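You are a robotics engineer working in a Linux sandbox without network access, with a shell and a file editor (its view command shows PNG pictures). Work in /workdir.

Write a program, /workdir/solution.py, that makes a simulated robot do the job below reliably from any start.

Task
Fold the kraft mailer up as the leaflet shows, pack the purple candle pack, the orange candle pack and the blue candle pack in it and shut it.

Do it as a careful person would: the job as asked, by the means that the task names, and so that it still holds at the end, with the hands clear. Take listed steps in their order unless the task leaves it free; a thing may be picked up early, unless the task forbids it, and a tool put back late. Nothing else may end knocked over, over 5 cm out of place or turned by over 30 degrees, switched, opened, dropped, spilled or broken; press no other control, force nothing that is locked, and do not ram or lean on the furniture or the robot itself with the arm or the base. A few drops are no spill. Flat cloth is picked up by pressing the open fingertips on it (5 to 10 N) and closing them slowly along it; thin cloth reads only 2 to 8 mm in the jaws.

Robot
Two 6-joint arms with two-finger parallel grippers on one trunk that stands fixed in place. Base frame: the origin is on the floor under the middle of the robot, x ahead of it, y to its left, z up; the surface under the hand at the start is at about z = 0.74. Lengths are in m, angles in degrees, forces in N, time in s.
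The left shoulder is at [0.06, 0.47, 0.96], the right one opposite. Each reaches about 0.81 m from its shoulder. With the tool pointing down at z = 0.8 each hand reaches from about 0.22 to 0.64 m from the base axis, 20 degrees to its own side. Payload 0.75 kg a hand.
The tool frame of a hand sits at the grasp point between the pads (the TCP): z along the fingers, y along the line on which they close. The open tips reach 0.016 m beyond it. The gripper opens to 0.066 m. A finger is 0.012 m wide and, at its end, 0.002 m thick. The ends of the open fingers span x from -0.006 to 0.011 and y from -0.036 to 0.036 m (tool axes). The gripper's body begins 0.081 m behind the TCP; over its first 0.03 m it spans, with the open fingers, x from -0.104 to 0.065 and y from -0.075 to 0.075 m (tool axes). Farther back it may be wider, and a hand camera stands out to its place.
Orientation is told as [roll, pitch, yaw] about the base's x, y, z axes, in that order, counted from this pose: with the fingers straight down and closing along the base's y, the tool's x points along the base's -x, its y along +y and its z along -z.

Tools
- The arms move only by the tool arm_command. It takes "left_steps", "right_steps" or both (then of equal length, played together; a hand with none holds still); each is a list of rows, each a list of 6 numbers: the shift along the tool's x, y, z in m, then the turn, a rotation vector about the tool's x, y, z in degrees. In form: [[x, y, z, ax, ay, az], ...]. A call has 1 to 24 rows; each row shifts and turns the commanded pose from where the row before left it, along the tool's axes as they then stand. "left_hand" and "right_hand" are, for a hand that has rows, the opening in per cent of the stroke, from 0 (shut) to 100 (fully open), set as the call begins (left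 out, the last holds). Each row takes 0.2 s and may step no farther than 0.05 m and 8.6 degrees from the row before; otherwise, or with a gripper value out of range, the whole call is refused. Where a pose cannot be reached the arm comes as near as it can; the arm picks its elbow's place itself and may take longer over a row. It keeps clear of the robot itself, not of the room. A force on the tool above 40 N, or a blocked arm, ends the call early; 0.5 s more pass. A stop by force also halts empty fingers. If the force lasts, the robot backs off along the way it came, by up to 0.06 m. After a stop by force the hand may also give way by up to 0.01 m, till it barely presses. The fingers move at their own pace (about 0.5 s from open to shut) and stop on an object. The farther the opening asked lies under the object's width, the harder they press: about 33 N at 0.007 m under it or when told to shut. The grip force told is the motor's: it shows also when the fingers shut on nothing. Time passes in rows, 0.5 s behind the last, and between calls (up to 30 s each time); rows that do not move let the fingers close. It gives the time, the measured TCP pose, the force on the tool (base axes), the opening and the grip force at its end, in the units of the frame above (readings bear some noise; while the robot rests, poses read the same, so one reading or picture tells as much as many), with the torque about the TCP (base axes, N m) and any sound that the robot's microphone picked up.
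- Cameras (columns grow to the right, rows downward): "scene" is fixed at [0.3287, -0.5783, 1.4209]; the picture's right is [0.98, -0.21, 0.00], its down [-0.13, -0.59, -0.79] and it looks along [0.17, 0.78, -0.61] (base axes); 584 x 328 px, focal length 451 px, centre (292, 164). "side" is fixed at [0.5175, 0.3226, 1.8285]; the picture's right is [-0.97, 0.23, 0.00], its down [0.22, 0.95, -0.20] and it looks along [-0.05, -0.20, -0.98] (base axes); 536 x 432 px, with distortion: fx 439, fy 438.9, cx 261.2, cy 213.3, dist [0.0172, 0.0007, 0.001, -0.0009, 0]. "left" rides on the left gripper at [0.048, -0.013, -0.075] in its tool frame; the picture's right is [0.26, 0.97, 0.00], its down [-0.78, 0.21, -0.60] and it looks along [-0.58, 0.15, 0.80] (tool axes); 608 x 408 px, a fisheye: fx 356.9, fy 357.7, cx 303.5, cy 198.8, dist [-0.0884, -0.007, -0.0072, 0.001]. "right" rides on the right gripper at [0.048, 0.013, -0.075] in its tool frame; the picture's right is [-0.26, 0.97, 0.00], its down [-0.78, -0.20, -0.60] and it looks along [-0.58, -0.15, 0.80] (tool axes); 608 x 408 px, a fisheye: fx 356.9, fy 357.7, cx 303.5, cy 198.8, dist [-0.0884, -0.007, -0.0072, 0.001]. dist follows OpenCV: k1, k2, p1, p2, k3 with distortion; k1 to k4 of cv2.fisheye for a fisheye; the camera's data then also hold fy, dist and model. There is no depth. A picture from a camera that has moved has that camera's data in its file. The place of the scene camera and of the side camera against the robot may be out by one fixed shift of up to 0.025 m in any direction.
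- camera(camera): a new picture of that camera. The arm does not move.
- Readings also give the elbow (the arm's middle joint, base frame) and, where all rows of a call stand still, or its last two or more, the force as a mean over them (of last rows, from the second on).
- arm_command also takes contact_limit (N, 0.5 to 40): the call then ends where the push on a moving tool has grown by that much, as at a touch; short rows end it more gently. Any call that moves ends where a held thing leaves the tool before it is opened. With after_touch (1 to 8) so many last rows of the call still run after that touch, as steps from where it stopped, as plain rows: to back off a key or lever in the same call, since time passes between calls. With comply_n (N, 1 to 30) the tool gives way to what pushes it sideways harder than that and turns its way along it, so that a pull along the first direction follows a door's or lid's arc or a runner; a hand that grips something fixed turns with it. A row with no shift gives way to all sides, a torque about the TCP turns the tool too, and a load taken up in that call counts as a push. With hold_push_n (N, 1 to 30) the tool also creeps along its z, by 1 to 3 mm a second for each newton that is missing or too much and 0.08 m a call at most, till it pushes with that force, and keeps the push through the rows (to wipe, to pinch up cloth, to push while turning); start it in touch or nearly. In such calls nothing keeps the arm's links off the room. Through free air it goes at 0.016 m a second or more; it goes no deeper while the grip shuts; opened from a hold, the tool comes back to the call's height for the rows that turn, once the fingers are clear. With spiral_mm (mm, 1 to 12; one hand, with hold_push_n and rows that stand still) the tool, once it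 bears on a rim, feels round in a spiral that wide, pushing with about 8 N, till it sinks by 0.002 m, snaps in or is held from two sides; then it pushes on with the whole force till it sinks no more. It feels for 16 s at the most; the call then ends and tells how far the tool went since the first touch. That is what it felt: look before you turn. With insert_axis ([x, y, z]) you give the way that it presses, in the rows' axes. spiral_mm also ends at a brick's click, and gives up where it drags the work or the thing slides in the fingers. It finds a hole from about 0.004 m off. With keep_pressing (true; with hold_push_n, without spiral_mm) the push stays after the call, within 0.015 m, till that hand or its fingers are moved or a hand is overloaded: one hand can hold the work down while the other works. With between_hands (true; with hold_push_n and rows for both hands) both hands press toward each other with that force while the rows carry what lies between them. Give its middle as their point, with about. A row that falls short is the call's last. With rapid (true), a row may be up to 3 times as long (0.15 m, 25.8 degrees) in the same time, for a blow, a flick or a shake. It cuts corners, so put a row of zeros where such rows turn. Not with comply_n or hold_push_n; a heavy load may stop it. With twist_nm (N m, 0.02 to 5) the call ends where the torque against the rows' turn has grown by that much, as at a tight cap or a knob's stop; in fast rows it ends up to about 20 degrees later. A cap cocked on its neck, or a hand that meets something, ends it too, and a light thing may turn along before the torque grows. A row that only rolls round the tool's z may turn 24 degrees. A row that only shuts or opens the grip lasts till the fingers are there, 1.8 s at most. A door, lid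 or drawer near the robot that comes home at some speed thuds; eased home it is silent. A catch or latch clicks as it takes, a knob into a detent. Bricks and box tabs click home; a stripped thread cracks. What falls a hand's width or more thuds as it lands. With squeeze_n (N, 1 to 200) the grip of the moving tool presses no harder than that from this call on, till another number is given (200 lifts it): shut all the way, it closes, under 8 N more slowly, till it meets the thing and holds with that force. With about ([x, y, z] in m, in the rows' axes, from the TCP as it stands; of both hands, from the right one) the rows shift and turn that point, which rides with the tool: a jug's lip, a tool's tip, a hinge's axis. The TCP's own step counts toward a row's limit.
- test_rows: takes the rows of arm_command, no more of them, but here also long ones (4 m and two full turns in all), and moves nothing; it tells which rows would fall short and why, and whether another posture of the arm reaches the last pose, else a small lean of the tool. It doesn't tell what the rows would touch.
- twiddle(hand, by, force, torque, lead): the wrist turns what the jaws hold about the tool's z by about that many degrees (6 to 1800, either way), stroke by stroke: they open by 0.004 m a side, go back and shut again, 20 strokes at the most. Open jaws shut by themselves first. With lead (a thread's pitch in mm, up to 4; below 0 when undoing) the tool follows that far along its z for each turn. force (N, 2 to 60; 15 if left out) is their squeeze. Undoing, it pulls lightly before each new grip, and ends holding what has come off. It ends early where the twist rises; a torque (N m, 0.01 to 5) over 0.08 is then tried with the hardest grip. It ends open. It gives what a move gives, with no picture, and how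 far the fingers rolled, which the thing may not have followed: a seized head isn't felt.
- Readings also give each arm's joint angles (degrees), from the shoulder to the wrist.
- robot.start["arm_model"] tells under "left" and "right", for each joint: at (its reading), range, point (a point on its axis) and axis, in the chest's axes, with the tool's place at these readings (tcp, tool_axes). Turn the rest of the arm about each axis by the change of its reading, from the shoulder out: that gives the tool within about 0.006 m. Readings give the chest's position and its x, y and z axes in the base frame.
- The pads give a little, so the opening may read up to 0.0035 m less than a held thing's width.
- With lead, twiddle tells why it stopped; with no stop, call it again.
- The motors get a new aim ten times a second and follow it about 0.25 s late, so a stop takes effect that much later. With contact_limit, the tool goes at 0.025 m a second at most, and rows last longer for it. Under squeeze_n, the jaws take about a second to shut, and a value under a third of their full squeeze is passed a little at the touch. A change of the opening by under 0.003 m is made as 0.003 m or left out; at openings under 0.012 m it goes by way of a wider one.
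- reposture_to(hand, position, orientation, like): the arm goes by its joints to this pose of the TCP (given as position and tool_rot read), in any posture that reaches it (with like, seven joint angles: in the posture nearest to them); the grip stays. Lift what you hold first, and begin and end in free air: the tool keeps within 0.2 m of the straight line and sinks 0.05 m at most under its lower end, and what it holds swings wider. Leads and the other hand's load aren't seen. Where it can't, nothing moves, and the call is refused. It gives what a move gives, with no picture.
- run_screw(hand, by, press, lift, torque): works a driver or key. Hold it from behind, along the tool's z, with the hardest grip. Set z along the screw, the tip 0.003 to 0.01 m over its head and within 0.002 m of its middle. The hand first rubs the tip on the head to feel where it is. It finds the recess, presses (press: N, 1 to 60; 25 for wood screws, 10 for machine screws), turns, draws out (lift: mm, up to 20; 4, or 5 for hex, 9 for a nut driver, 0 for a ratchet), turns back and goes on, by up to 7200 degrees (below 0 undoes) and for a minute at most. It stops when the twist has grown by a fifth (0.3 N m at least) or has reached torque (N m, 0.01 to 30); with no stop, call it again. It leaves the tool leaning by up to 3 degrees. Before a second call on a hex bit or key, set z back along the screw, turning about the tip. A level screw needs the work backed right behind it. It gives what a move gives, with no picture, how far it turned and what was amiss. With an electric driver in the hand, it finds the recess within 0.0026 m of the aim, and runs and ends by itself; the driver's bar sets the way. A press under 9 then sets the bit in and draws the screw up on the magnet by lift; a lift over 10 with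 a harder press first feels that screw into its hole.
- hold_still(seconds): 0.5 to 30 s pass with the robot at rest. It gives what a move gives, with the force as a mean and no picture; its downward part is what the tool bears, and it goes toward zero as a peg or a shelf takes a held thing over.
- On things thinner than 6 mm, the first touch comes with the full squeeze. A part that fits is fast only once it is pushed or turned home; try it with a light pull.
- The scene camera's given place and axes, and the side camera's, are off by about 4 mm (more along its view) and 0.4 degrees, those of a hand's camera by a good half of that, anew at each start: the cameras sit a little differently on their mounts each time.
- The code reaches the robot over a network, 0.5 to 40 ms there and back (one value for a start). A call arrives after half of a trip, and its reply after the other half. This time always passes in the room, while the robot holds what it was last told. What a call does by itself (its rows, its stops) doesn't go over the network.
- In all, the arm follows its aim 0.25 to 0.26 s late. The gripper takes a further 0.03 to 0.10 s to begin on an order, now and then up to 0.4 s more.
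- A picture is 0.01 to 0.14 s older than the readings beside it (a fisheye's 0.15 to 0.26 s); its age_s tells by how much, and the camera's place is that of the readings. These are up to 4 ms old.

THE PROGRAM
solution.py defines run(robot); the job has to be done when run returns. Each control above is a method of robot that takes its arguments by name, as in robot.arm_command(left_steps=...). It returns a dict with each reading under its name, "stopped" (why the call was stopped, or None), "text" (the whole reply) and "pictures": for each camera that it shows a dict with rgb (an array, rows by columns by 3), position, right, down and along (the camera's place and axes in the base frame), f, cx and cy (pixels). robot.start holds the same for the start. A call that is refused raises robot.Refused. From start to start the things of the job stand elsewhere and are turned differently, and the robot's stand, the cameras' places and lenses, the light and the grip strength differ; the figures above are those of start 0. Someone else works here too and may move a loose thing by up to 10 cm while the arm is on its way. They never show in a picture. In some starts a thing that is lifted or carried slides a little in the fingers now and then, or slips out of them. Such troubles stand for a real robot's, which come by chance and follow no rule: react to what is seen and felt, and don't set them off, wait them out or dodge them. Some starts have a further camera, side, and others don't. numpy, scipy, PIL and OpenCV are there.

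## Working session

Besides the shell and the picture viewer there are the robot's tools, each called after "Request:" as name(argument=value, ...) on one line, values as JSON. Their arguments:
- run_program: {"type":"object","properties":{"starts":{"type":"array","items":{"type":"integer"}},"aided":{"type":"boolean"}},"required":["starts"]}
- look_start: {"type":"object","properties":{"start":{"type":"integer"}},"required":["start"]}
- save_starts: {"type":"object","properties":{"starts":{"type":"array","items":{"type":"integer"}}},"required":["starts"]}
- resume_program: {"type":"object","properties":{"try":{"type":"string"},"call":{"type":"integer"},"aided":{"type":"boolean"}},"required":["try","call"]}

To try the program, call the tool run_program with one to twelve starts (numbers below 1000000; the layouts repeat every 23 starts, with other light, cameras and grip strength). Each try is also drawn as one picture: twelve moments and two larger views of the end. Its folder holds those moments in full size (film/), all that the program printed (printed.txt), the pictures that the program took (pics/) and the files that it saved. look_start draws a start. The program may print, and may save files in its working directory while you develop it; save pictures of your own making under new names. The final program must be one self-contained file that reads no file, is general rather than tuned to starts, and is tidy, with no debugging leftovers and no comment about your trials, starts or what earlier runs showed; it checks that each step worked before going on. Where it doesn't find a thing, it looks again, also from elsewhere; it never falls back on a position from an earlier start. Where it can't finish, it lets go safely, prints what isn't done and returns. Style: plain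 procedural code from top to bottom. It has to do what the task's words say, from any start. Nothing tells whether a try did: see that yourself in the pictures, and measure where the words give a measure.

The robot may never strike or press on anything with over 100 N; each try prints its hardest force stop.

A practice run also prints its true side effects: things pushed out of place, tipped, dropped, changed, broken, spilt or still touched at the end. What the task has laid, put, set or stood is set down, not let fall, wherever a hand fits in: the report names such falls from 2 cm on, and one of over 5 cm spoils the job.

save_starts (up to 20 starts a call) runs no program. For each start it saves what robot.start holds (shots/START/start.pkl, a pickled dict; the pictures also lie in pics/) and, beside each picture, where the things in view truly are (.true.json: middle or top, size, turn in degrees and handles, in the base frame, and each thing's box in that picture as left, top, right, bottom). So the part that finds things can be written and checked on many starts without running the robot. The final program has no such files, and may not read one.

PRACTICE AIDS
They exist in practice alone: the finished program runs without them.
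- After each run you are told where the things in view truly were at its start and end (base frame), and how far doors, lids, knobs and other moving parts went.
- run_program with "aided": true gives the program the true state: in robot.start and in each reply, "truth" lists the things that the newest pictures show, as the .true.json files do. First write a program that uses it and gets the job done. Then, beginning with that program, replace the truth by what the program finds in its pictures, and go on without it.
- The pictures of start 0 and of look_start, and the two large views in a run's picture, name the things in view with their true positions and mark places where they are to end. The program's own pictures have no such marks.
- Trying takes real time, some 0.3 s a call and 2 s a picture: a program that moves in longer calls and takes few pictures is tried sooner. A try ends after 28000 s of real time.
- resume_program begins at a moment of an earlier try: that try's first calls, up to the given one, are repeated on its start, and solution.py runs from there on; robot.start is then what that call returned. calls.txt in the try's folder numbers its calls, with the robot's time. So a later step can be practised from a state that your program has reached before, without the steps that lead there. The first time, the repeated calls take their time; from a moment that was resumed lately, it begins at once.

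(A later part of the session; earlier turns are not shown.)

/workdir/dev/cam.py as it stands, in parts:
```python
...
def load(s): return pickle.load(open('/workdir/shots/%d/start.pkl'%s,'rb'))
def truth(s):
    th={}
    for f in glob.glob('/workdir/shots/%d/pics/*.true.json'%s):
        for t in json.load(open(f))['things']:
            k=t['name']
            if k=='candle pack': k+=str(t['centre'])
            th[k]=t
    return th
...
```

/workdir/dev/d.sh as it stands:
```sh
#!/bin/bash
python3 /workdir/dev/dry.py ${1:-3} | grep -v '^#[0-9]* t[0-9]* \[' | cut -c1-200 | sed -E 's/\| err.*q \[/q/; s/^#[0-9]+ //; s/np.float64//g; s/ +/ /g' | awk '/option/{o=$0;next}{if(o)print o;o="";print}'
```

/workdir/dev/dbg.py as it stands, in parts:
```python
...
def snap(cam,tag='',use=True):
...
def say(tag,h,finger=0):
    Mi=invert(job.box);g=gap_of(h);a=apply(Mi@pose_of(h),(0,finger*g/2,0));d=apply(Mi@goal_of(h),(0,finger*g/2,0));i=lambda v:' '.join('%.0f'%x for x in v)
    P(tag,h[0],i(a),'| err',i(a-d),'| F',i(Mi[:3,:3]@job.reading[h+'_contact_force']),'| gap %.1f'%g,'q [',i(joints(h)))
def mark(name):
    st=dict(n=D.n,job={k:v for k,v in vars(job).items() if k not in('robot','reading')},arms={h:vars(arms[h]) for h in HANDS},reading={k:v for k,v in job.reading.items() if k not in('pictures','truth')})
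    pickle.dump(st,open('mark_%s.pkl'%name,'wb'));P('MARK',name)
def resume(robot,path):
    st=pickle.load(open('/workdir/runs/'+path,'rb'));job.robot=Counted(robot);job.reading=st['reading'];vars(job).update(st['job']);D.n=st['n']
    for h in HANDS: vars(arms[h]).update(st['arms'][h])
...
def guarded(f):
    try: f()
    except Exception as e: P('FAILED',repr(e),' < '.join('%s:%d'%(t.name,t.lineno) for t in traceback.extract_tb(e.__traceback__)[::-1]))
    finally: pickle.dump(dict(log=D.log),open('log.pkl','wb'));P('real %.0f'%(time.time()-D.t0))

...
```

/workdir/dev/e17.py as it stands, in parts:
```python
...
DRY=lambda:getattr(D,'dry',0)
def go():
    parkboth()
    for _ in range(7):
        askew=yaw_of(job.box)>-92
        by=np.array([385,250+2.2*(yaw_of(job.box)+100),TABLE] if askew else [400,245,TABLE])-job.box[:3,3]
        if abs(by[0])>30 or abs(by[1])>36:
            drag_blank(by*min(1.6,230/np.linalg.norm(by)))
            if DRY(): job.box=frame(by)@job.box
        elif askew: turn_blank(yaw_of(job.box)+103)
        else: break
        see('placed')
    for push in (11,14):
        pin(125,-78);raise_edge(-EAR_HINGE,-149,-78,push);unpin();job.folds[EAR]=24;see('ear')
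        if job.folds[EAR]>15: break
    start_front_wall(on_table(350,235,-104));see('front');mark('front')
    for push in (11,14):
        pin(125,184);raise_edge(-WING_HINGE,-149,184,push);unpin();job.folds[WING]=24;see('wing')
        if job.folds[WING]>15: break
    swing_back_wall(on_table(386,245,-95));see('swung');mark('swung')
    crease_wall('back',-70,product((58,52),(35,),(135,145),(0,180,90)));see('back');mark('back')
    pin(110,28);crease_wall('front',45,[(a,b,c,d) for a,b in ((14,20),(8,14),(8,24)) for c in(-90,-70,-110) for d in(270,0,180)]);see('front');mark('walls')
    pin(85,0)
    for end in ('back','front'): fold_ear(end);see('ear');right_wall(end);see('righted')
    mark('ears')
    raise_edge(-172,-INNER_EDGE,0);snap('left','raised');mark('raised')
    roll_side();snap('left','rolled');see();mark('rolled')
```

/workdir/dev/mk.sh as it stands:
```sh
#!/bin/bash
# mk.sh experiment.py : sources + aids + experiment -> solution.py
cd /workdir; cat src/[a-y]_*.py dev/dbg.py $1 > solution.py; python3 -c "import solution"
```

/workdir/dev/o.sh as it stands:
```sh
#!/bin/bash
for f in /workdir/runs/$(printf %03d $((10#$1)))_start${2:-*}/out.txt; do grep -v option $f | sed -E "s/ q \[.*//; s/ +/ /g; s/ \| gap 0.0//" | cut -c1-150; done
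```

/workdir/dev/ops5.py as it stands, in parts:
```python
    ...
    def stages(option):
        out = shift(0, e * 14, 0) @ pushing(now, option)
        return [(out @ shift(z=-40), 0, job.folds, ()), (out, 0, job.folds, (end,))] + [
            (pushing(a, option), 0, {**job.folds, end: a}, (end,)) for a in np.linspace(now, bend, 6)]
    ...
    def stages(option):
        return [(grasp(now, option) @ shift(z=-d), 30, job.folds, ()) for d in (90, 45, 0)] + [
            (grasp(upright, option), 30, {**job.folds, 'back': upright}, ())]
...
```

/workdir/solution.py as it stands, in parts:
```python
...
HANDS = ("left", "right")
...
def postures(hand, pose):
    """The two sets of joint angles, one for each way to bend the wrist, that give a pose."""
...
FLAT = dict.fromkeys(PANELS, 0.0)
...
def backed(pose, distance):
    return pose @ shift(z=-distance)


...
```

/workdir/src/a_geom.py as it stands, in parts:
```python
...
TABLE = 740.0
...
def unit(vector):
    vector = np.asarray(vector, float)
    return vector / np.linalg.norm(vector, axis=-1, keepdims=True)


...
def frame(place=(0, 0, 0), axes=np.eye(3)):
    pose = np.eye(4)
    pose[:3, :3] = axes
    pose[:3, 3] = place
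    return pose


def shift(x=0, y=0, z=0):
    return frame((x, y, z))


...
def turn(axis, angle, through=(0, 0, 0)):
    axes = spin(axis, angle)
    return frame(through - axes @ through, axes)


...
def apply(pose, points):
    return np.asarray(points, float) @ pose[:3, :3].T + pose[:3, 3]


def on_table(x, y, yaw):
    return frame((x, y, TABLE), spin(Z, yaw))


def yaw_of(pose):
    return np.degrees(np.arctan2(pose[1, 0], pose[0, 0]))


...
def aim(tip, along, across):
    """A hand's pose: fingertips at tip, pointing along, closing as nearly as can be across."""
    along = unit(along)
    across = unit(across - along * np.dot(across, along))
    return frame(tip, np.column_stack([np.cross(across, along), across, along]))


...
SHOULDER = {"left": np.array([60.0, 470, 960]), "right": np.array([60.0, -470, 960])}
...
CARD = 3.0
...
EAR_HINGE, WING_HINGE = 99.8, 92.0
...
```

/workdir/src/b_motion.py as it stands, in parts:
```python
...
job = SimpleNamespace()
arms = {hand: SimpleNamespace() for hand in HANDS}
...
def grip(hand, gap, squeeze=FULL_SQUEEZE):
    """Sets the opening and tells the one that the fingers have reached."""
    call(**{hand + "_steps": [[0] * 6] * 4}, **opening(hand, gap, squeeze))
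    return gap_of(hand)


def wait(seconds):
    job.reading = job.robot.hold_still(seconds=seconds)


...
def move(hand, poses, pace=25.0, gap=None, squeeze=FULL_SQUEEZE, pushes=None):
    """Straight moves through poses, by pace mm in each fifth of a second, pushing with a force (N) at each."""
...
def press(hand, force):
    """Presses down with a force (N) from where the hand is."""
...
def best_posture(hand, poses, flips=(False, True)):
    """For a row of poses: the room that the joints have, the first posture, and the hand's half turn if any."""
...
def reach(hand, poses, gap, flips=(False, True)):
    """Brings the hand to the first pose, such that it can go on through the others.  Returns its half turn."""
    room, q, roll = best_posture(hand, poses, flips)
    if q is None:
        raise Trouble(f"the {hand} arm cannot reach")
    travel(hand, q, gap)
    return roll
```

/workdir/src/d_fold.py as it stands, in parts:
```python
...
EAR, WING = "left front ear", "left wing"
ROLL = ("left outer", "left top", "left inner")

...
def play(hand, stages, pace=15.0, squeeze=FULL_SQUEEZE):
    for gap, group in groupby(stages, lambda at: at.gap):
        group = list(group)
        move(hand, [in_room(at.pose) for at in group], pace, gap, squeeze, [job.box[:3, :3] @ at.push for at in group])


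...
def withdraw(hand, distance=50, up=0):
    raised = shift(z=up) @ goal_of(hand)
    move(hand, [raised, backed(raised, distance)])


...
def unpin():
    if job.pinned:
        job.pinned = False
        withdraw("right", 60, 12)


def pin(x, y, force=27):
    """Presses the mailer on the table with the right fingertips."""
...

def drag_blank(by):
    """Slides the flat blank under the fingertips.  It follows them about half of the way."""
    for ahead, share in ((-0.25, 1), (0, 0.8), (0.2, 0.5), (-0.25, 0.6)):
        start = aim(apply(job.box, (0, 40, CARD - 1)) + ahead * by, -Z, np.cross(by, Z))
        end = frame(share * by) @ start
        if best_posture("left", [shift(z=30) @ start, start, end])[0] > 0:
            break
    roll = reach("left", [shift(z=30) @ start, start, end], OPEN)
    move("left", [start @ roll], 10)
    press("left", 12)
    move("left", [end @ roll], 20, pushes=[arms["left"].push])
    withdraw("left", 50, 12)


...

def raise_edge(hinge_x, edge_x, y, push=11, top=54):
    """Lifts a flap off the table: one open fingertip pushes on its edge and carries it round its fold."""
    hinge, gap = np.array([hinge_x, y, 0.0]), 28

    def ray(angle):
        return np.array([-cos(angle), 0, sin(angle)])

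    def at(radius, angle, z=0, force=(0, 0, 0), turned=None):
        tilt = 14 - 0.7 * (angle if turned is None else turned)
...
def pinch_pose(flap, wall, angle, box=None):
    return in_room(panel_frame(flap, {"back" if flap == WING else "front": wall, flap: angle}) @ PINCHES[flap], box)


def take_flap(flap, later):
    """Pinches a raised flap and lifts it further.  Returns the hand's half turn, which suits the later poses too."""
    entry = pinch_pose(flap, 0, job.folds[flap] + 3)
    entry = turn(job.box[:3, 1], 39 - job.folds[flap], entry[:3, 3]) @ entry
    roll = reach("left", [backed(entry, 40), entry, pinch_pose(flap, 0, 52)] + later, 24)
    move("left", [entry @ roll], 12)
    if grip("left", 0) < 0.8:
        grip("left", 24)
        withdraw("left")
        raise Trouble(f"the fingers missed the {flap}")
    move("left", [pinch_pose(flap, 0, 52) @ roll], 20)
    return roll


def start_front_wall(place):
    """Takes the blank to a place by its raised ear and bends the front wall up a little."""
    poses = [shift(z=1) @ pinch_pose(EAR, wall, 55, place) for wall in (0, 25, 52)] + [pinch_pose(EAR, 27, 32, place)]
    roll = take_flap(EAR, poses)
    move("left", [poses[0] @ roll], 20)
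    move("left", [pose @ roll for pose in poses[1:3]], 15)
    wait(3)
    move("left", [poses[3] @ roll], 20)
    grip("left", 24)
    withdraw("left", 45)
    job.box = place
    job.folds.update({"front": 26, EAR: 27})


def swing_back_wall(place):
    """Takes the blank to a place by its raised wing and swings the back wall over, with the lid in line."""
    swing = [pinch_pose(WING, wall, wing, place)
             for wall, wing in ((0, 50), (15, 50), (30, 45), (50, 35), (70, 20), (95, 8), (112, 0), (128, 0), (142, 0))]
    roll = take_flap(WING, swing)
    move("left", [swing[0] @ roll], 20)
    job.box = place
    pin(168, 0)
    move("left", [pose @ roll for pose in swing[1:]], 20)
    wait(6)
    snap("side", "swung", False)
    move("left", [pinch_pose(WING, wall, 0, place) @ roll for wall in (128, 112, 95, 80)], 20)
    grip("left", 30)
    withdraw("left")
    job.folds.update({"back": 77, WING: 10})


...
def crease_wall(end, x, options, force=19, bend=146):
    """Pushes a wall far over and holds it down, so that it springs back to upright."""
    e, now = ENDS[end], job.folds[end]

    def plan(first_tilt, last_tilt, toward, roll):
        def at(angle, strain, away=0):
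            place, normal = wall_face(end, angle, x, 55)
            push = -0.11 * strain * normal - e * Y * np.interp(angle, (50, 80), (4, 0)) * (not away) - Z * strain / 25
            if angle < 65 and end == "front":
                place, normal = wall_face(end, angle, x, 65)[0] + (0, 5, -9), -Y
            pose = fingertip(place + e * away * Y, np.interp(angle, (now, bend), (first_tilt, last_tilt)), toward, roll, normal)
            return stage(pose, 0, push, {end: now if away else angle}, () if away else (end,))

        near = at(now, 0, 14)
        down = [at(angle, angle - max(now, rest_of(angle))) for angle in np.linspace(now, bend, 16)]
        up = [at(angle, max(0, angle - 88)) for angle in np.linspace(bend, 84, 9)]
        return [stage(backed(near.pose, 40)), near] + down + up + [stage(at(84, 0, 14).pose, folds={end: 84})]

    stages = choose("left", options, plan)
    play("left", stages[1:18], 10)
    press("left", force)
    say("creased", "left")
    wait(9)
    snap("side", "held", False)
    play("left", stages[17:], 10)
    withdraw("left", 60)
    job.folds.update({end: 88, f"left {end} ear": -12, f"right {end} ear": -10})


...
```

Request:
run_program(starts=[12], aided=true)

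```text
start 12: the program ran to its end; ended at 43 s after 35 calls; force stops 0; side effects: none; picture: runs/058_start12/film.png
truly, at the start (base frame, m): kraft mailer middle [0.398, 0.108, 0.741], turned -59.0 degrees; candle pack middle [0.369, -0.212, 0.787], turned -88.0 degrees; kraft mailer inside top [0.401, 0.11, 0.743], turned -59.0 degrees; candle pack middle [0.433, -0.21, 0.787], turned -88.0 degrees; candle pack middle [0.497, -0.209, 0.787], turned -88.0 degrees; order rack middle [0.433, -0.21, 0.756], turned -88.0 degrees; kraft mailer right front ear middle [0.387, -0.042, 0.741], turned to -0.0 degrees (shut 90.0, open 0.0); kraft mailer front wall middle [0.323, 0.064, 0.741], turned to 0.0 degrees (shut 90.0, open 0.0); kraft mailer left front ear middle [0.261, 0.171, 0.741], turned to -0.0 degrees (shut 90.0, open 0.0); kraft mailer left outer wall middle [0.328, 0.225, 0.741], turned to -0.0 degrees (shut 90.0, open 0.0); kraft mailer right inner wall middle [0.503, -0.07, 0.741], turned to 0.0 degrees (shut 90.0, open 0.0); kraft mailer right wall top middle [0.485, -0.04, 0.741], turned to 0.0 degrees (shut 90.0, open 0.0); kraft mailer left wall top middle [0.31, 0.256, 0.741], turned to -0.0 degrees (shut 90.0, open 0.0); kraft mailer right outer wall middle [0.467, -0.009, 0.741], turned to -0.0 degrees (shut 90.0, open 0.0); kraft mailer back wall middle [0.472, 0.152, 0.741], turned to -0.0 degrees (shut 90.0, open 0.0); kraft mailer left back ear middle [0.408, 0.258, 0.741], turned to 0.0 degrees (shut 90.0, open 0.0)
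truly, at the end (base frame, m): kraft mailer middle [0.399, 0.244, 0.742], turned -98.0 degrees; candle pack middle [0.369, -0.212, 0.787], turned -88.0 degrees; kraft mailer inside top [0.403, 0.243, 0.743], turned -98.0 degrees; candle pack middle [0.433, -0.21, 0.787], turned -88.0 degrees; candle pack middle [0.497, -0.209, 0.787], turned -88.0 degrees; kraft mailer lid middle [0.569, 0.22, 0.742], turned to 0.0 degrees (shut 90.0, open 0.0); kraft mailer tuck flap middle [0.649, 0.208, 0.742], turned to 0.0 degrees (shut 90.0, open 0.0); kraft mailer back wall middle [0.485, 0.232, 0.742], turned to -0.0 degrees (shut 90.0, open 0.0); kraft mailer right lid wing middle [0.553, 0.105, 0.742], turned to 0.1 degrees (shut 90.0, open 0.0); kraft mailer left lid wing middle [0.585, 0.334, 0.742], turned to 0.0 degrees (shut 90.0, open 0.0); kraft mailer right back ear middle [0.466, 0.109, 0.742], turned to 0.0 degrees (shut 90.0, open 0.0); kraft mailer left back ear middle [0.501, 0.354, 0.742], turned to 0.0 degrees (shut 90.0, open 0.0); kraft mailer right outer wall middle [0.38, 0.109, 0.742], turned to -0.0 degrees (shut 90.0, open 0.0); kraft mailer left outer wall middle [0.418, 0.378, 0.742], turned to 0.0 degrees (shut 90.0, open 0.0); kraft mailer right wall top middle [0.375, 0.074, 0.742], turned to 0.0 degrees (shut 90.0, open 0.0); order rack middle [0.433, -0.21, 0.756], turned -88.0 degrees
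truly, parts that move: kraft mailer right front ear turns from 90 (shut) to 0 (open) degrees: -0 at the start, -0 to 0.3 on the way, 0.3 at the end; kraft mailer front wall turns from 90 (shut) to 0 (open) degrees: 0 at the start, 0 to 0 on the way, 0 at the end; kraft mailer left front ear turns from 90 (shut) to 0 (open) degrees: -0 at the start, -0 to 0.1 on the way, 0.1 at the end; kraft mailer left outer wall turns from 90 (shut) to 0 (open) degrees: -0 at the start, -0 to -0 on the way, 0 at the end; kraft mailer right inner wall turns from 90 (shut) to 0 (open) degrees: 0 at the start, 0 to 0 on the way, 0 at the end; kraft mailer right wall top turns from 90 (shut) to 0 (open) degrees: 0 at the start, 0 to 0 on the way, 0 at the end; kraft mailer left wall top turns from 90 (shut) to 0 (open) degrees: -0 at the start, -0 to -0 on the way, -0 at the end; kraft mailer right outer wall turns from 90 (shut) to 0 (open) degrees: -0 at the start, -0 to -0 on the way, -0 at the end
```

```bash
cd /workdir; dev/o.sh 58
```

```text
#0 t0 start 12
#3 t3 [0] side (398 108 -59) 
#8 t12 end l -155 -1 1 | err -0 -3 -1 | F 8 0 1
#10 t14 [1] ((0, -90), array([ 0., 180.]), 12, 0, 20) side (398 188 -71) 
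#16 t22 end l -172 -34 1 | err -1 -3 -1 | F 5 4 -4
#18 t23 [2] ((0, -90), array([ 0., 180.]), 6, 0, 20) side (394 218 -78) 
#25 t31 end l -195 -47 1 | err 1 -4 -1 | F 4 5 -2 | gap 30.0
#27 t32 [3] ((-20, -80), array([ 0., 180.]), 12, 30, 40) side (391 322 -87) 
#33 t42 end l 103 198 2 | err -17 7 -0 | F -10 -10 9
#35 t43 [4] ((-40, 200), array([ 0., -160.]), 12, 0, 20) side (399 244 -98) 
#35 t43 FAILED Trouble('the left arm cannot reach') reach:584 < drag:1023 < go:1033 < guarded:996
#35 t43 real 49
```

```bash
cd /workdir; python3 - <<'E'
s=open('src/d_fold.py').read()
a=s.index('def drag_blank');b=s.index('def raise_edge')
s=s[:a]+'''def drag_blank(by, askew):
    """Slides the flat blank under the fingertips.  It follows about half of the way, and turns if pulled off its middle."""
    middle, aside = apply(job.box, (0, 58, CARD - 1)), np.cross(Z, unit(by))
    for lever, ahead, share in ((140, -0.25, 1), (110, -0.25, 1), (110, 0, 0.8), (80, -0.3, 0.7), (40, 0.2, 0.5), (0, -0.25, 0.5)):
        start = aim(middle + lever * np.clip(askew / 12, -1, 1) * aside + ahead * by, -Z, aside)
        end = frame(share * by) @ start
        if best_posture("left", [shift(z=30) @ start, start, end])[0] > 0 and np.linalg.norm(end[:2, 3] - SHOULDER["left"][:2]) < 570:
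            break
    roll = reach("left", [shift(z=30) @ start, start, end], 30)
    move("left", [start @ roll], 10)
    press("left", 12)
    move("left", [end @ roll], 35, pushes=[arms["left"].push])
    withdraw("left", 50, 12)


'''+s[b:]
a=s.index('def start_front_wall');b=s.index('def swing_back_wall')
s=s[:a]+'''def swing_front_wall(place, next_place):
    """Takes the blank to a place by its raised ear, swings the front wall up, and takes the blank on."""
    def holding(steps, box):
        return [pinch_pose(EAR, wall, ear, box) for wall, ear in steps]

    swing = holding(((0, 52), (25, 52), (52, 45), (75, 30), (95, 15)), place)
    onward = holding(((52, 27),), place) + holding(((52, 27),), next_place)
    roll = take_flap(EAR, swing + onward)
    move("left", [swing[0] @ roll], 20)
    job.box = place
    pin(110, 28)
    move("left", [pose @ roll for pose in swing[1:]], 15)
    wait(5)
    snap("side", "swung", False)
    move("left", [pose @ roll for pose in (swing[3], onward[0])], 15)
    job.folds.update({"front": 52, EAR: 27})
    unpin()
    move("left", [onward[1] @ roll], 20)
    job.box = next_place
    grip("left", 24)
    withdraw("left", 45)


'''+s[b:]
open('src/d_fold.py','w').write(s)
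s=open('dev/e17.py').read()
a=s.index('    for _ in range(7)');b=s.index('    for push in')
s=s[:a]+'''    for _ in range(12):
        askew=yaw_of(job.box)+101;by=np.array([415,240,TABLE])-job.box[:3,3]
        if abs(askew)<9 and abs(by[0])<22 and abs(by[1])<32: break
        if abs(askew)>9: by[1]=np.sign(by[1])*max(abs(by[1]),min(90,6*abs(askew)))
        by=by*min(1.8,190/np.linalg.norm(by));drag_blank(by,askew)
        if DRY(): job.box=frame(.55*by)@job.box@turn(Z,-np.clip(askew,-12,12))
        snap('side','placed')
'''+s[b:]
s=s.replace("start_front_wall(on_table(350,235,-104))","swing_front_wall(on_table(415,235,-102),on_table(350,235,-104))")
s=s.replace("raise_edge(-WING_HINGE,-149,184,push)","raise_edge(-WING_HINGE,-149,184,push,62)")
s=s.replace("on_table(386,245,-95)","on_table(400,240,-94)")
s=s.replace("crease_wall('front',45","crease_wall('front',22")
open('dev/e17.py','w').write(s)
E
dev/mk.sh dev/e17.py; dev/d.sh 12; for s in 2 14 22 7; do dev/d.sh $s | tail -3; done
```

```text
t0 start 12
t42 option (44, -100) card 8 arm 18
t56 pin r 125 -78 5 q 60 49 85 -105 -14 90
t69 in l -131 -78 2 q -13 21 131 -29 29 18
t73 arc l -113 -78 30 q -39 25 118 25 54 -51
t80 FAILED Trouble('the left arm cannot reach') reach:584 < take_flap:747 < swing_front_wall:764 < go:1027 < guarded:988
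t80 real 3

t413 MARK rolled
t413 real 21

t426 MARK rolled
t426 real 23

t425 MARK rolled
t425 real 23

t390 MARK rolled
t390 real 21
```

```bash
cd /workdir; cat > /tmp/x.py <<'E'
import sys;sys.path.insert(0,'/workdir')
from solution import *
import solution as S, pickle
st=pickle.load(open('/tmp/dry/mark_front.pkl','rb'));vars(job).update(st['job']);job.reading=st['reading']
for h in HANDS: vars(arms[h]).update(st['arms'][h])
arms['right'].goal=postures('right',aim((340,-300,960),-Z,Y))[0]
job.folds=dict(FLAT);job.folds[EAR]=24
place,nx=on_table(415,235,-102),on_table(350,235,-104)
later=[pinch_pose(EAR,w,e,place) for w,e in ((0, 52), (25, 52), (52, 45), (75, 30), (95, 15),(52,27))]+[pinch_pose(EAR,52,27,nx)]
for yaw in (-80,-88,-95,-102,-110,-120):
  print(yaw)
  for y in (180,220,260,300):
    o=[]
    for x in range(360,481,20):
        job.box=on_table(x,y,yaw)
        entry = pinch_pose(EAR, 0, 27);entry = turn(job.box[:3, 1], 15, entry[:3, 3]) @ entry
        r=best_posture('left',[backed(entry, 40), entry, pinch_pose(EAR, 0, 52)]+later)
        d=np.linalg.norm(apply(job.box,(125,-78,0))[:2]-SHOULDER['right'][:2])
        o.append('%3s%s%s'%('%.0f'%r[0] if r[0]>0 else '.','f' if r[0]>0 and r[2][0,0]<0 else ' ','!' if d>735 else ' '))
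    print('  ',y,*o)
E
python3 /tmp/x.py
```

```text
-80
   180   .     .     .     .     .     .     .  
   220   .     .     .     .     .     .     .  
   260   .     .     .     .     .     .     .  
   300   .     .     .     .     .     .     .  
-88
   180   .     .     .     .     .     .     9  
   220   .     .     .     .     .     .     3  
   260   .     .     .     .     .     .     3  
   300   .     .     .     .     .     .     3  
-95
   180   .     .     .     .     3     9     9  
   220   .     .     .     .     6     3     3  
   260   .     .     .     .     6     9     3  
   300   .     .     .     .     6     3     3  
-102
   180   .     .     1     3     3     3     9  
   220   .     .     1     3     3     3     3  
   260   .     .     1     9     9     3     3  
   300   .     .     1     9     3     3     3 !
-110
   180   .     3     3     3     3     3     3  
   220   1     3     9     9     3     9     3  
   260   1     9     9     9     3     9     3  
   300   .     3     3     3     3     9 !   9 !
-120
   180   9     3     3     9     3     9     9  
   220   9     9     9     3     3     9     9  
   260   9     9     3     3     9     9     9  
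   300   9     9     3     3 !   3 !   3 !   9 !
```

```bash
cd /workdir; python3 - <<'E'
s=open('src/d_fold.py').read()
a=s.index('def take_flap');b=s.index('    move("left", [entry @ roll], 12)')
s=s[:a]+'''def way_to_pinch(flap, angle):
    """The poses by which the fingers slide onto a flap that stands at an angle, and lift it further."""
    entry = pinch_pose(flap, 0, angle + 3)
    entry = turn(job.box[:3, 1], 39 - angle, entry[:3, 3]) @ entry
    return [backed(entry, 32), entry, pinch_pose(flap, 0, 52)]


def take_flap(flap, later):
    """Pinches a raised flap.  Returns the hand's half turn, which suits the later poses too."""
    way = way_to_pinch(flap, job.folds[flap])
    roll = reach("left", way + later, 24)
'''+s[b:].replace('[entry @ roll]','[way[1] @ roll]',1).replace('''    move("left", [pinch_pose(flap, 0, 52) @ roll], 20)''','''    move("left", [way[2] @ roll], 20)''',1)
s=s.replace('''def swing_front_wall(place, next_place):
    """Takes the blank to a place by its raised ear, swings the front wall up, and takes the blank on."""
    def holding(steps, box):
        return [pinch_pose(EAR, wall, ear, box) for wall, ear in steps]

    swing = holding(((0, 52), (25, 52), (52, 45), (75, 30), (95, 15)), place)
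    onward = holding(((52, 27),), place) + holding(((52, 27),), next_place)
    roll = take_flap(EAR, swing + onward)
    move("left", [swing[0] @ roll], 20)
    job.box = place
    pin(110, 28)
    move("left", [pose @ roll for pose in swing[1:]], 15)
''','''def front_swing():
    steps = ((0, 52), (25, 52), (52, 45), (75, 30), (95, 15), (52, 27))
    return [pinch_pose(EAR, wall, ear, FRONT_PLACE) for wall, ear in steps] + [pinch_pose(EAR, *steps[-1], WING_PLACE)]


def swing_front_wall():
    """Takes the blank to its place by the raised ear, swings the front wall up, and takes the blank on."""
    swing = front_swing()
    roll = take_flap(EAR, swing)
    move("left", [swing[0] @ roll], 20)
    job.box = FRONT_PLACE
    pin(110, 28)
    move("left", [pose @ roll for pose in swing[1:5]], 15)
''')
s=s.replace("(swing[3], onward[0])","(swing[3], swing[5])").replace("[onward[1] @ roll]","[swing[6] @ roll]").replace("job.box = next_place","job.box = WING_PLACE")
s=s.replace('ROLL = (','FRONT_PLACE, WING_PLACE, BACK_PLACE = on_table(412, 238, -107), on_table(350, 235, -104), on_table(400, 240, -94)\nROLL = (')
open('src/d_fold.py','w').write(s)
s=open('dev/e17.py').read()
s=s.replace("askew=yaw_of(job.box)+101;by=np.array([415,240,TABLE])-job.box[:3,3]","askew=yaw_of(job.box)+110;by=np.array([415,240,TABLE])-job.box[:3,3]")
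s=s.replace("if abs(askew)<9 and abs(by[0])<22 and abs(by[1])<32: break","if by[0]>-35 and abs(by[1])<45 and best_posture('left',way_to_pinch(EAR,22)+front_swing())[0]>2.5: break")
s=s.replace("swing_front_wall(on_table(415,235,-102),on_table(350,235,-104))","swing_front_wall()").replace("on_table(400,240,-94)","BACK_PLACE")
open('dev/e17.py','w').write(s)
E
dev/mk.sh dev/e17.py; dev/d.sh 12; for s in 2 14 22 7; do dev/d.sh $s | tail -3; done;  python3 - <<'E'
import sys;sys.path.insert(0,'/workdir/dev');import cam
for s in range(23):
    t=cam.truth(s).get('mailer leaflet')
    if t: print(s,t['centre'],t['size'],t['yaw'])
E
```

```text
t0 start 12
t66 option (44, -100) card 8 arm 11
t80 pin r 125 -78 5 q 66 55 73 46 14 -56
t92 in l -131 -78 2 q -5 26 121 -22 39 33
t96 arc l -113 -78 30 q -32 22 122 34 46 -38
t114 option (44, -113) card 8 arm 11
t125 pin r 110 28 5 q 58 59 64 25 15 -31
t144 MARK front
t144 option (44, -113) card 8 arm 9
t155 pin r 125 184 5 q 47 61 58 39 23 -51
t170 in l -131 184 2 q -11 50 71 -16 61 11
t173 arc l -104 184 39 q -31 53 62 29 77 -27
t195 option (44, -100) card 8 arm 19
t206 pin r 168 0 5 q 53 51 80 67 20 -86
t224 MARK swung
t224 option (58, 35, 145, 180) card -2 arm 7
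t239 creased l -70 11 36 q -8 37 98 -32 68 49
t253 MARK back
t254 option (44, -113) card 8 arm 9
t266 pin r 110 28 5 q 57 61 59 24 18 -30
t266 option (14, 20, -90, 180) card 7 arm 14
t282 creased l 22 -10 34 q -44 22 120 -149 -25 24
t295 MARK walls
t297 option (51, -100) card 8 arm 6
t308 pin r 85 -0 6 q 56 64 58 62 21 -75
t308 option (52, 190, 270) card 3 arm 21
t322 ear l -76 26 18 q 2 36 118 -75 55 149
t332 option (58, 44, 90) card 4 arm -inf
t345 nudge l -80 50 50 q -1 53 75 -43 94 -39
t347 option (52, 180, 262) card 5 arm 18
t360 ear l -75 -26 18 q 3 35 123 112 -58 -34
t370 option (58, 44, 90) card 7 arm -inf
t379 nudge l -80 -51 50 q 0 20 150 68 -48 -11
t381 MARK ears
t396 in l -222 0 2 q 7 27 117 -22 40 28
t400 arc l -196 -0 45 q -19 24 116 30 51 -36
t404 MARK raised
t404 option (6, 180) card 2 arm -inf
t425 MARK straddled
t427 shut l -97 -26 30 q -26 14 135 26 16 -47
t433 dragged l -97 -26 20 q -26 16 135 30 14 -51
t436 MARK rolled
t436 real 25

t391 MARK rolled
t391 real 20

t438 MARK rolled
t438 real 24

t426 MARK rolled
t426 real 22

t389 MARK rolled
t389 real 21
```

```bash
cd /workdir; dev/mk.sh dev/e17.py
```

```text
(no output)
```

Request:
run_program(starts=[12,22], aided=true)

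```text
start 12: the program ran to its end; ended at 405 s after 248 calls; force stops 0; side effects: mailer right front ear is still touched; mailer left inner is still touched; picture: runs/059_start12/film.png
truly, at the start (base frame, m): kraft mailer middle [0.398, 0.108, 0.741], turned -59.0 degrees; candle pack middle [0.369, -0.212, 0.787], turned -88.0 degrees; kraft mailer inside top [0.401, 0.11, 0.743], turned -59.0 degrees; candle pack middle [0.433, -0.21, 0.787], turned -88.0 degrees; candle pack middle [0.497, -0.209, 0.787], turned -88.0 degrees; order rack middle [0.433, -0.21, 0.756], turned -88.0 degrees; kraft mailer right front ear middle [0.387, -0.042, 0.741], turned to -0.0 degrees (shut 90.0, open 0.0); kraft mailer front wall middle [0.323, 0.064, 0.741], turned to 0.0 degrees (shut 90.0, open 0.0); kraft mailer left front ear middle [0.261, 0.171, 0.741], turned to -0.0 degrees (shut 90.0, open 0.0); kraft mailer left outer wall middle [0.328, 0.225, 0.741], turned to -0.0 degrees (shut 90.0, open 0.0); kraft mailer right inner wall middle [0.503, -0.07, 0.741], turned to 0.0 degrees (shut 90.0, open 0.0); kraft mailer right wall top middle [0.485, -0.04, 0.741], turned to 0.0 degrees (shut 90.0, open 0.0); kraft mailer left wall top middle [0.31, 0.256, 0.741], turned to -0.0 degrees (shut 90.0, open 0.0); kraft mailer right outer wall middle [0.467, -0.009, 0.741], turned to -0.0 degrees (shut 90.0, open 0.0); kraft mailer back wall middle [0.472, 0.152, 0.741], turned to -0.0 degrees (shut 90.0, open 0.0); kraft mailer left back ear middle [0.408, 0.258, 0.741], turned to 0.0 degrees (shut 90.0, open 0.0)
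truly, at the end (base frame, m): kraft mailer middle [0.413, 0.232, 0.742], turned -94.0 degrees; candle pack middle [0.369, -0.212, 0.787], turned -88.0 degrees; kraft mailer inside top [0.417, 0.232, 0.744], turned -94.0 degrees; candle pack middle [0.433, -0.21, 0.787], turned -88.0 degrees; candle pack middle [0.497, -0.209, 0.787], turned -88.0 degrees; kraft mailer left inner wall middle [0.421, 0.364, 0.841], turned to 21.4 degrees (shut 90.0, open 0.0); kraft mailer right outer wall middle [0.403, 0.096, 0.742], turned to 0.6 degrees (shut 90.0, open 0.0); kraft mailer left front ear middle [0.366, 0.339, 0.782], turned to 79.5 degrees (shut 90.0, open 0.0); kraft mailer left wall top middle [0.421, 0.362, 0.806], turned to 1.4 degrees (shut 90.0, open 0.0); kraft mailer right front ear middle [0.331, 0.113, 0.766], turned to -1.7 degrees (shut 90.0, open 0.0); kraft mailer right back ear middle [0.474, 0.106, 0.77], turned to -25.0 degrees (shut 90.0, open 0.0); kraft mailer right wall top middle [0.401, 0.061, 0.742], turned to 0.6 degrees (shut 90.0, open 0.0); kraft mailer left outer wall middle [0.42, 0.348, 0.773], turned to 66.3 degrees (shut 90.0, open 0.0); kraft mailer front wall middle [0.339, 0.237, 0.768], turned to 53.0 degrees (shut 90.0, open 0.0); kraft mailer back wall middle [0.472, 0.228, 0.775], turned to 80.1 degrees (shut 90.0, open 0.0); kraft mailer left back ear middle [0.455, 0.332, 0.778], turned to 83.5 degrees (shut 90.0, open 0.0)
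truly, parts that move: kraft mailer right front ear turns from 90 (shut) to 0 (open) degrees: -0 at the start, -2.1 to 0.6 on the way, -1.7 at the end; kraft mailer front wall turns from 90 (shut) to 0 (open) degrees: 0 at the start, 0 to 113.4 on the way, 53 at the end; kraft mailer left front ear turns from 90 (shut) to 0 (open) degrees: -0 at the start, -0 to 138.3 on the way, 79.5 at the end; kraft mailer left outer wall turns from 90 (shut) to 0 (open) degrees: -0 at the start, -7.5 to 89.9 on the way, 66.3 at the end; kraft mailer right inner wall turns from 90 (shut) to 0 (open) degrees: 0 at the start, 0 to 0.5 on the way, 0.2 at the end; kraft mailer right wall top turns from 90 (shut) to 0 (open) degrees: 0 at the start, -0.5 to 0.9 on the way, 0.6 at the end; kraft mailer left wall top turns from 90 (shut) to 0 (open) degrees: -0 at the start, -2.6 to 12.9 on the way, 1.4 at the end; kraft mailer right outer wall turns from 90 (shut) to 0 (open) degrees: -0 at the start, -0.1 to 1.9 on the way, 0.6 at the end

start 22: the program ran to its end; ended at 105 s after 78 calls; force stops 0; side effects: none; picture: runs/059_start22/film.png
truly, at the start (base frame, m): kraft mailer middle [0.385, 0.007, 0.741], turned -55.0 degrees; candle pack middle [0.293, -0.28, 0.787], turned -102.0 degrees; kraft mailer inside top [0.389, 0.009, 0.743], turned -55.0 degrees; candle pack middle [0.355, -0.292, 0.787], turned -102.0 degrees; candle pack middle [0.418, -0.305, 0.787], turned -102.0 degrees; order rack middle [0.355, -0.292, 0.756], turned -102.0 degrees; kraft mailer front wall middle [0.314, -0.043, 0.741], turned to 0.0 degrees (shut 90.0, open 0.0); kraft mailer left outer wall middle [0.308, 0.118, 0.741], turned to -0.0 degrees (shut 90.0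, open 0.0); kraft mailer back wall middle [0.456, 0.056, 0.741], turned to -0.0 degrees (shut 90.0, open 0.0); kraft mailer left front ear middle [0.245, 0.06, 0.741], turned to -0.0 degrees (shut 90.0, open 0.0); kraft mailer left back ear middle [0.384, 0.157, 0.741], turned to 0.0 degrees (shut 90.0, open 0.0); kraft mailer left wall top middle [0.287, 0.148, 0.741], turned to 0.0 degrees (shut 90.0, open 0.0); kraft mailer left inner wall middle [0.267, 0.177, 0.741], turned to 0.0 degrees (shut 90.0, open 0.0); kraft mailer right outer wall middle [0.463, -0.105, 0.741], turned to -0.0 degrees (shut 90.0, open 0.0); kraft mailer right front ear middle [0.386, -0.144, 0.741], turned to -0.0 degrees (shut 90.0, open 0.0); kraft mailer lid middle [0.526, 0.104, 0.741], turned to -0.0 degrees (shut 90.0, open 0.0)
truly, at the end (base frame, m): kraft mailer middle [0.419, 0.225, 0.742], turned -98.0 degrees; candle pack middle [0.293, -0.28, 0.787], turned -102.0 degrees; kraft mailer inside top [0.423, 0.225, 0.743], turned -98.0 degrees; candle pack middle [0.355, -0.292, 0.787], turned -102.0 degrees; candle pack middle [0.418, -0.305, 0.787], turned -102.0 degrees; kraft mailer right front ear middle [0.319, 0.114, 0.742], turned to 0.0 degrees (shut 90.0, open 0.0); kraft mailer left front ear middle [0.351, 0.358, 0.749], turned to 17.8 degrees (shut 90.0, open 0.0); kraft mailer right outer wall middle [0.401, 0.09, 0.742], turned to 0.0 degrees (shut 90.0, open 0.0); kraft mailer right wall top middle [0.397, 0.055, 0.742], turned to 0.0 degrees (shut 90.0, open 0.0); kraft mailer left inner wall middle [0.447, 0.431, 0.742], turned to 0.0 degrees (shut 90.0, open 0.0); kraft mailer left wall top middle [0.442, 0.396, 0.742], turned to 0.0 degrees (shut 90.0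, open 0.0); kraft mailer right inner wall middle [0.392, 0.02, 0.742], turned to -0.0 degrees (shut 90.0, open 0.0); kraft mailer left outer wall middle [0.438, 0.36, 0.742], turned to -0.0 degrees (shut 90.0, open 0.0); kraft mailer front wall middle [0.334, 0.237, 0.742], turned to -0.0 degrees (shut 90.0, open 0.0); kraft mailer right back ear middle [0.487, 0.091, 0.742], turned to 0.1 degrees (shut 90.0, open 0.0); kraft mailer left back ear middle [0.52, 0.337, 0.742], turned to 0.0 degrees (shut 90.0, open 0.0)
truly, parts that move: kraft mailer front wall turns from 90 (shut) to 0 (open) degrees: 0 at the start, 0 to 0.1 on the way, -0 at the end; kraft mailer left outer wall turns from 90 (shut) to 0 (open) degrees: -0 at the start, -0 to -0 on the way, -0 at the end; kraft mailer back wall turns from 90 (shut) to 0 (open) degrees: -0 at the start, -0 to -0 on the way, 0 at the end; kraft mailer left front ear turns from 90 (shut) to 0 (open) degrees: -0 at the start, -0 to 21.9 on the way, 17.8 at the end; kraft mailer left back ear turns from 90 (shut) to 0 (open) degrees: 0 at the start, 0 to 0.1 on the way, 0 at the end; kraft mailer left wall top turns from 90 (shut) to 0 (open) degrees: 0 at the start, 0 to 0.1 on the way, 0 at the end; kraft mailer left inner wall turns from 90 (shut) to 0 (open) degrees: 0 at the start, 0 to 0.1 on the way, 0 at the end; kraft mailer right outer wall turns from 90 (shut) to 0 (open) degrees: -0 at the start, -0 to -0 on the way, 0 at the end
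```

```bash
cd /workdir; dev/o.sh 59 | grep -v " scene "
```

```text
#0 t0 start 12
#9 t13 [0] placed side (398 188 -73) 
#17 t22 [1] placed side (414 275 -82) 
#24 t30 [2] placed side (419 201 -87) 
#31 t39 [3] placed side (416 279 -97) 
#39 t48 [4] placed side (422 220 -102) 
#43 t58 pin r 125 -77 6 | err 0 1 1 | F 6 -2 26
#53 t71 in l -133 -79 2 | err -2 -1 0 | F -11 5 -3 | gap 29.2
#54 t75 arc l -118 -80 31 | err -4 -2 -0 | F -10 -4 8 | gap 29.0
#59 t82 [6] ear side (420 218 -102) Lfrea=25
#71 t100 pin r 109 29 7 | err -1 1 1 | F 5 -0 26
#75 t111 [7] swung side (413 237 -107) fr=92 Lfrea=13
#82 t120 [9] front side (353 232 -104) fr=49 Lfrea=23
#82 t120 MARK front
#86 t126 pin r 125 185 6 | err 0 1 1 | F 6 -2 28
#96 t141 in l -128 185 3 | err 3 1 0 | F -11 6 -1 | gap 29.8
#97 t144 arc l -118 182 28 | err -15 -2 -8 | F -11 -8 6 | gap 30.0
#102 t151 [11] wing side (350 230 -104) Lwi=20
#113 t171 pin r 168 0 6 | err 0 0 1 | F 7 -3 25
#117 t185 [12] swung side (390 243 -92) fr=49 ba=135 li=6 Lfrea=23 Lwi=3
#122 t190 [14] swung side (390 243 -92) fr=49 ba=76 Lwi=10
#122 t190 MARK swung
#128 t205 creased l -72 10 35 | err -2 -1 0 | F 1 5 17
#130 t214 [15] held side (388 243 -92) fr=49 ba=154 Lfrea=22 Lbaea=-50 Lwi=8 Rbaea=-50
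#134 t218 [17] back side (387 243 -91) fr=49 ba=92 Lbaea=-25 Lwi=10 Rbaea=-25
#134 t218 MARK back
#139 t226 pin r 110 30 7 | err -0 2 1 | F 5 -2 27
#147 t244 creased l 10 -25 12 | err -12 -15 -22 | F 1 -3 7
#149 t253 [18] held side (416 243 -101) fr=98 ba=88 Lfrea=20 Rbaea=-25
#153 t258 [20] front side (420 243 -103) fr=62 ba=88 Lfrea=22 Rbaea=-25
#153 t258 MARK walls
#160 t268 pin r 84 -0 6 | err -1 -0 1 | F 7 -2 27
#165 t283 ear l -74 27 21 | err 1 1 3 | F 0 -7 3
#167 t291 [21] held left (417 245 -101) fr=61 ba=82 Lfrea=22 Lbaea=133 Lwi=10 Rbaea=-25
#171 t294 [23] ear side (417 245 -101) fr=61 ba=82 Lfrea=22 Lbaea=78 Lwi=10 Rbaea=-25
#176 t305 nudge l -83 50 51 | err -3 0 1 | F -3 14 -0
#177 t305 [24] nudged side (411 247 -98) fr=62 ba=93 Lbaea=78 Lwi=11 Rbaea=-25
#181 t308 [26] righted side (411 247 -97) fr=62 ba=92 Lbaea=78 Lwi=11 Rbaea=-25
#186 t321 ear l -74 -40 30 | err 1 -2 1 | F -4 5 -3
#188 t329 [27] held left (411 247 -97) fr=55 ba=92 Lfrea=138 Lbaea=78 Rbaea=-25
#192 t332 [29] ear side (411 247 -97) fr=54 ba=92 Lfrea=81 Rbaea=-25
#196 t340 nudge l -80 -54 50 | err -0 -3 0 | F -1 -4 -8
#197 t340 [30] nudged side (411 247 -97) fr=86 ba=92 Lfrea=81 Lbaea=78 Rbaea=-25
#201 t342 [32] righted side (411 247 -97) fr=62 ba=92 Lfrea=81 Rbaea=-25
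#201 t342 MARK ears
#212 t356 in l -219 -2 4 | err 3 -2 1 | F -10 5 -6 | gap 29.4
#213 t360 arc l -199 -2 41 | err -5 -2 -1 | F -8 -4 8 | gap 30.0
#216 t365 [33] raised left (410 247 -97) fr=62 ba=92 Lin=20 Rbaea=-25
#216 t365 MARK raised
#228 t382 [34] carried left (411 247 -97) fr=62 ba=82 Lfrea=81 Lbaea=85 Lwi=11 Lou=71 Lin=21 Rbaea=-25
#230 t383 !! arm_command stopped in row 5 (left hand): the held thing left the tool; the commanded pose is now the measured one ['stopped in row 5 (le
#235 t391 [35] straddled left (406 234 -101) fr=54 ba=80 Lfrea=81 Lbaea=86 Lou=76 Lin=20 Rbaea=-25
#235 t391 MARK straddled
#237 t398 shut l -96 -26 33 | err 1 -0 3 | F 1 4 1 | gap 7.1
#238 t398 [36] shut left (409 241 -100) fr=53 ba=80 Lfrea=87 Lbaea=89 Lou=87 Lin=16 Rbaea=-25
#241 t402 dragged l -97 -28 24 | err -0 -1 1 | F -0 1 12 | gap 6.1
#242 t402 [37] dragged left (413 245 -97) fr=53 ba=80 Lfrea=90 Lbaea=90 Lou=90 Lin=15 Rbaea=-25
#246 t405 [38] rolled left (413 232 -94) fr=53 ba=80 Lfrea=80 Lbaea=84 Lou=66 Lin=21 Rbaea=-25
#248 t405 [40] side (413 232 -94) fr=53 ba=80 Lfrea=80 Lbaea=84 Lou=66 Lin=21 Rbaea=-25
#248 t405 MARK rolled
#248 t405 real 530
#0 t0 start 22
#9 t13 [0] placed side (383 61 -65) 
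#17 t22 [1] placed side (397 148 -75) 
#24 t30 [2] placed side (400 186 -82) 
#32 t39 [3] placed side (416 273 -89) 
#40 t49 [4] placed side (421 205 -95) 
#49 t60 [5] placed side (417 249 -101) 
#53 t69 pin r 125 -76 6 | err -0 2 1 | F 6 -1 26
#64 t83 in l -138 -81 1 | err -7 -3 -2 | F -14 1 -6 | gap 28.8
#65 t87 arc l -108 -83 32 | err 9 -5 -4 | F -3 -5 3 | gap 26.6
#70 t94 [7] ear side (415 247 -101) Lfrea=22
#78 t105 FAILED Trouble('the fingers missed the left front ear') take_flap:759 < swing_front_wall:772 < go:1035 < guarded:996
#78 t105 real 111
```

```bash
cd /workdir; python3 - <<'E'
s=open('src/d_fold.py').read()
s=s.replace('''    play("left", stages[1:18], 10)
    press("left", force)''','''    for i in range(1, 18, 3):
        play("left", stages[i:min(18, i + 3)], 10)
        say("going", "left")
        snap("side", "going", False)
    press("left", force)''')
open('src/d_fold.py','w').write(s)
E
cat > dev/e20.py <<'E'

def run(robot):
    resume(robot,'059_start12/mark_back.pkl');guarded(go)
def go():
    pin(140,0,30)
    crease_wall('front',50,[(a,b,c,270) for a,b in ((24,24),(18,20)) for c in(-110,-125,-90)]);snap('side');mark('walls')
E
dev/mk.sh dev/e20.py; cat > /tmp/dr.py <<'E'
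import sys;sys.argv=['x','12'];exec(open('/workdir/dev/dry.py').read())
E
dev/d.sh 12
```

```text
t220 option (44, -113) card 8 arm 9
t230 pin r 140 0 5 q 59 53 76 38 10 -44
t230 option (24, 24, -90, 270) card 1 arm -inf
t242 going l 50 -92 45 q -54 12 136 40 11 -56
t243 going l 50 -75 53 q -51 12 134 29 12 -43
t244 going l 50 -56 57 q -48 13 131 22 13 -33
t245 going l 50 -37 54 q -46 15 128 17 14 -26
t246 going l 50 -19 44 q -44 18 126 14 13 -21
t247 going l 50 -10 34 q -43 21 124 13 12 -19
t250 creased l 50 -10 34 q -43 21 124 13 12 -19
t264 MARK walls
t264 real 3
```

Request:
resume_program(try="059_start12", call=134, aided=true)

```text
start 12: the program ran to its end; ended at 261 s after 28 calls; force stops 0; side effects: mailer right side is still touched; picture: runs/060_start12/film.png
truly, at the start (base frame, m): kraft mailer middle [0.398, 0.108, 0.741], turned -59.0 degrees; candle pack middle [0.369, -0.212, 0.787], turned -88.0 degrees; kraft mailer inside top [0.401, 0.11, 0.743], turned -59.0 degrees; candle pack middle [0.433, -0.21, 0.787], turned -88.0 degrees; candle pack middle [0.497, -0.209, 0.787], turned -88.0 degrees; order rack middle [0.433, -0.21, 0.756], turned -88.0 degrees; kraft mailer right front ear middle [0.387, -0.042, 0.741], turned to -0.0 degrees (shut 90.0, open 0.0); kraft mailer front wall middle [0.323, 0.064, 0.741], turned to 0.0 degrees (shut 90.0, open 0.0); kraft mailer left front ear middle [0.261, 0.171, 0.741], turned to -0.0 degrees (shut 90.0, open 0.0); kraft mailer left outer wall middle [0.328, 0.225, 0.741], turned to -0.0 degrees (shut 90.0, open 0.0); kraft mailer right inner wall middle [0.503, -0.07, 0.741], turned to 0.0 degrees (shut 90.0, open 0.0); kraft mailer right wall top middle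 [0.485, -0.04, 0.741], turned to 0.0 degrees (shut 90.0, open 0.0); kraft mailer left wall top middle [0.31, 0.256, 0.741], turned to -0.0 degrees (shut 90.0, open 0.0); kraft mailer right outer wall middle [0.467, -0.009, 0.741], turned to -0.0 degrees (shut 90.0, open 0.0); kraft mailer back wall middle [0.472, 0.152, 0.741], turned to -0.0 degrees (shut 90.0, open 0.0); kraft mailer left back ear middle [0.408, 0.258, 0.741], turned to 0.0 degrees (shut 90.0, open 0.0)
truly, at the end (base frame, m): kraft mailer middle [0.387, 0.242, 0.741], turned -92.0 degrees; candle pack middle [0.369, -0.212, 0.787], turned -88.0 degrees; kraft mailer inside top [0.391, 0.242, 0.743], turned -92.0 degrees; candle pack middle [0.433, -0.21, 0.787], turned -88.0 degrees; candle pack middle [0.497, -0.209, 0.787], turned -88.0 degrees; kraft mailer right outer wall middle [0.383, 0.106, 0.741], turned to -0.0 degrees (shut 90.0, open 0.0); kraft mailer right wall top middle [0.382, 0.07, 0.742], turned to 1.4 degrees (shut 90.0, open 0.0); kraft mailer right inner wall middle [0.38, 0.035, 0.742], turned to 0.2 degrees (shut 90.0, open 0.0); kraft mailer right front ear middle [0.323, 0.12, 0.772], turned to -10.1 degrees (shut 90.0, open 0.0); kraft mailer right back ear middle [0.446, 0.119, 0.773], turned to -25.1 degrees (shut 90.0, open 0.0); kraft mailer front wall middle [0.331, 0.243, 0.774], turned to 87.1 degrees (shut 90.0, open 0.0); kraft mailer right lid wing middle [0.433, 0.124, 0.859], turned to 0.2 degrees (shut 90.0, open 0.0); kraft mailer back wall middle [0.44, 0.24, 0.774], turned to 91.6 degrees (shut 90.0, open 0.0); kraft mailer lid middle [0.437, 0.24, 0.859], turned to 0.7 degrees (shut 90.0, open 0.0); kraft mailer tuck flap middle [0.433, 0.24, 0.94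], turned to 0.1 degrees (shut 90.0, open 0.0); kraft mailer left front ear middle [0.333, 0.367, 0.773], turned to -2.8 degrees (shut 90.0, open 0.0)
truly, parts that move: kraft mailer right front ear turns from 90 (shut) to 0 (open) degrees: -0 at the start, -23.6 to 0.6 on the way, -10.1 at the end; kraft mailer front wall turns from 90 (shut) to 0 (open) degrees: 0 at the start, 0 to 146.5 on the way, 87.1 at the end; kraft mailer left front ear turns from 90 (shut) to 0 (open) degrees: -0 at the start, -24.4 to 51.3 on the way, -2.8 at the end; kraft mailer left outer wall turns from 90 (shut) to 0 (open) degrees: -0 at the start, -0.6 to 0.8 on the way, 0.1 at the end; kraft mailer right inner wall turns from 90 (shut) to 0 (open) degrees: 0 at the start, 0 to 0.5 on the way, 0.2 at the end; kraft mailer right wall top turns from 90 (shut) to 0 (open) degrees: 0 at the start, -0.5 to 1.4 on the way, 1.4 at the end; kraft mailer left wall top turns from 90 (shut) to 0 (open) degrees: -0 at the start, -0 to 0.5 on the way, 0.5 at the end; kraft mailer right outer wall turns from 90 (shut) to 0 (open) degrees: -0 at the start, -0.1 to 1.9 on the way, -0 at the end
```

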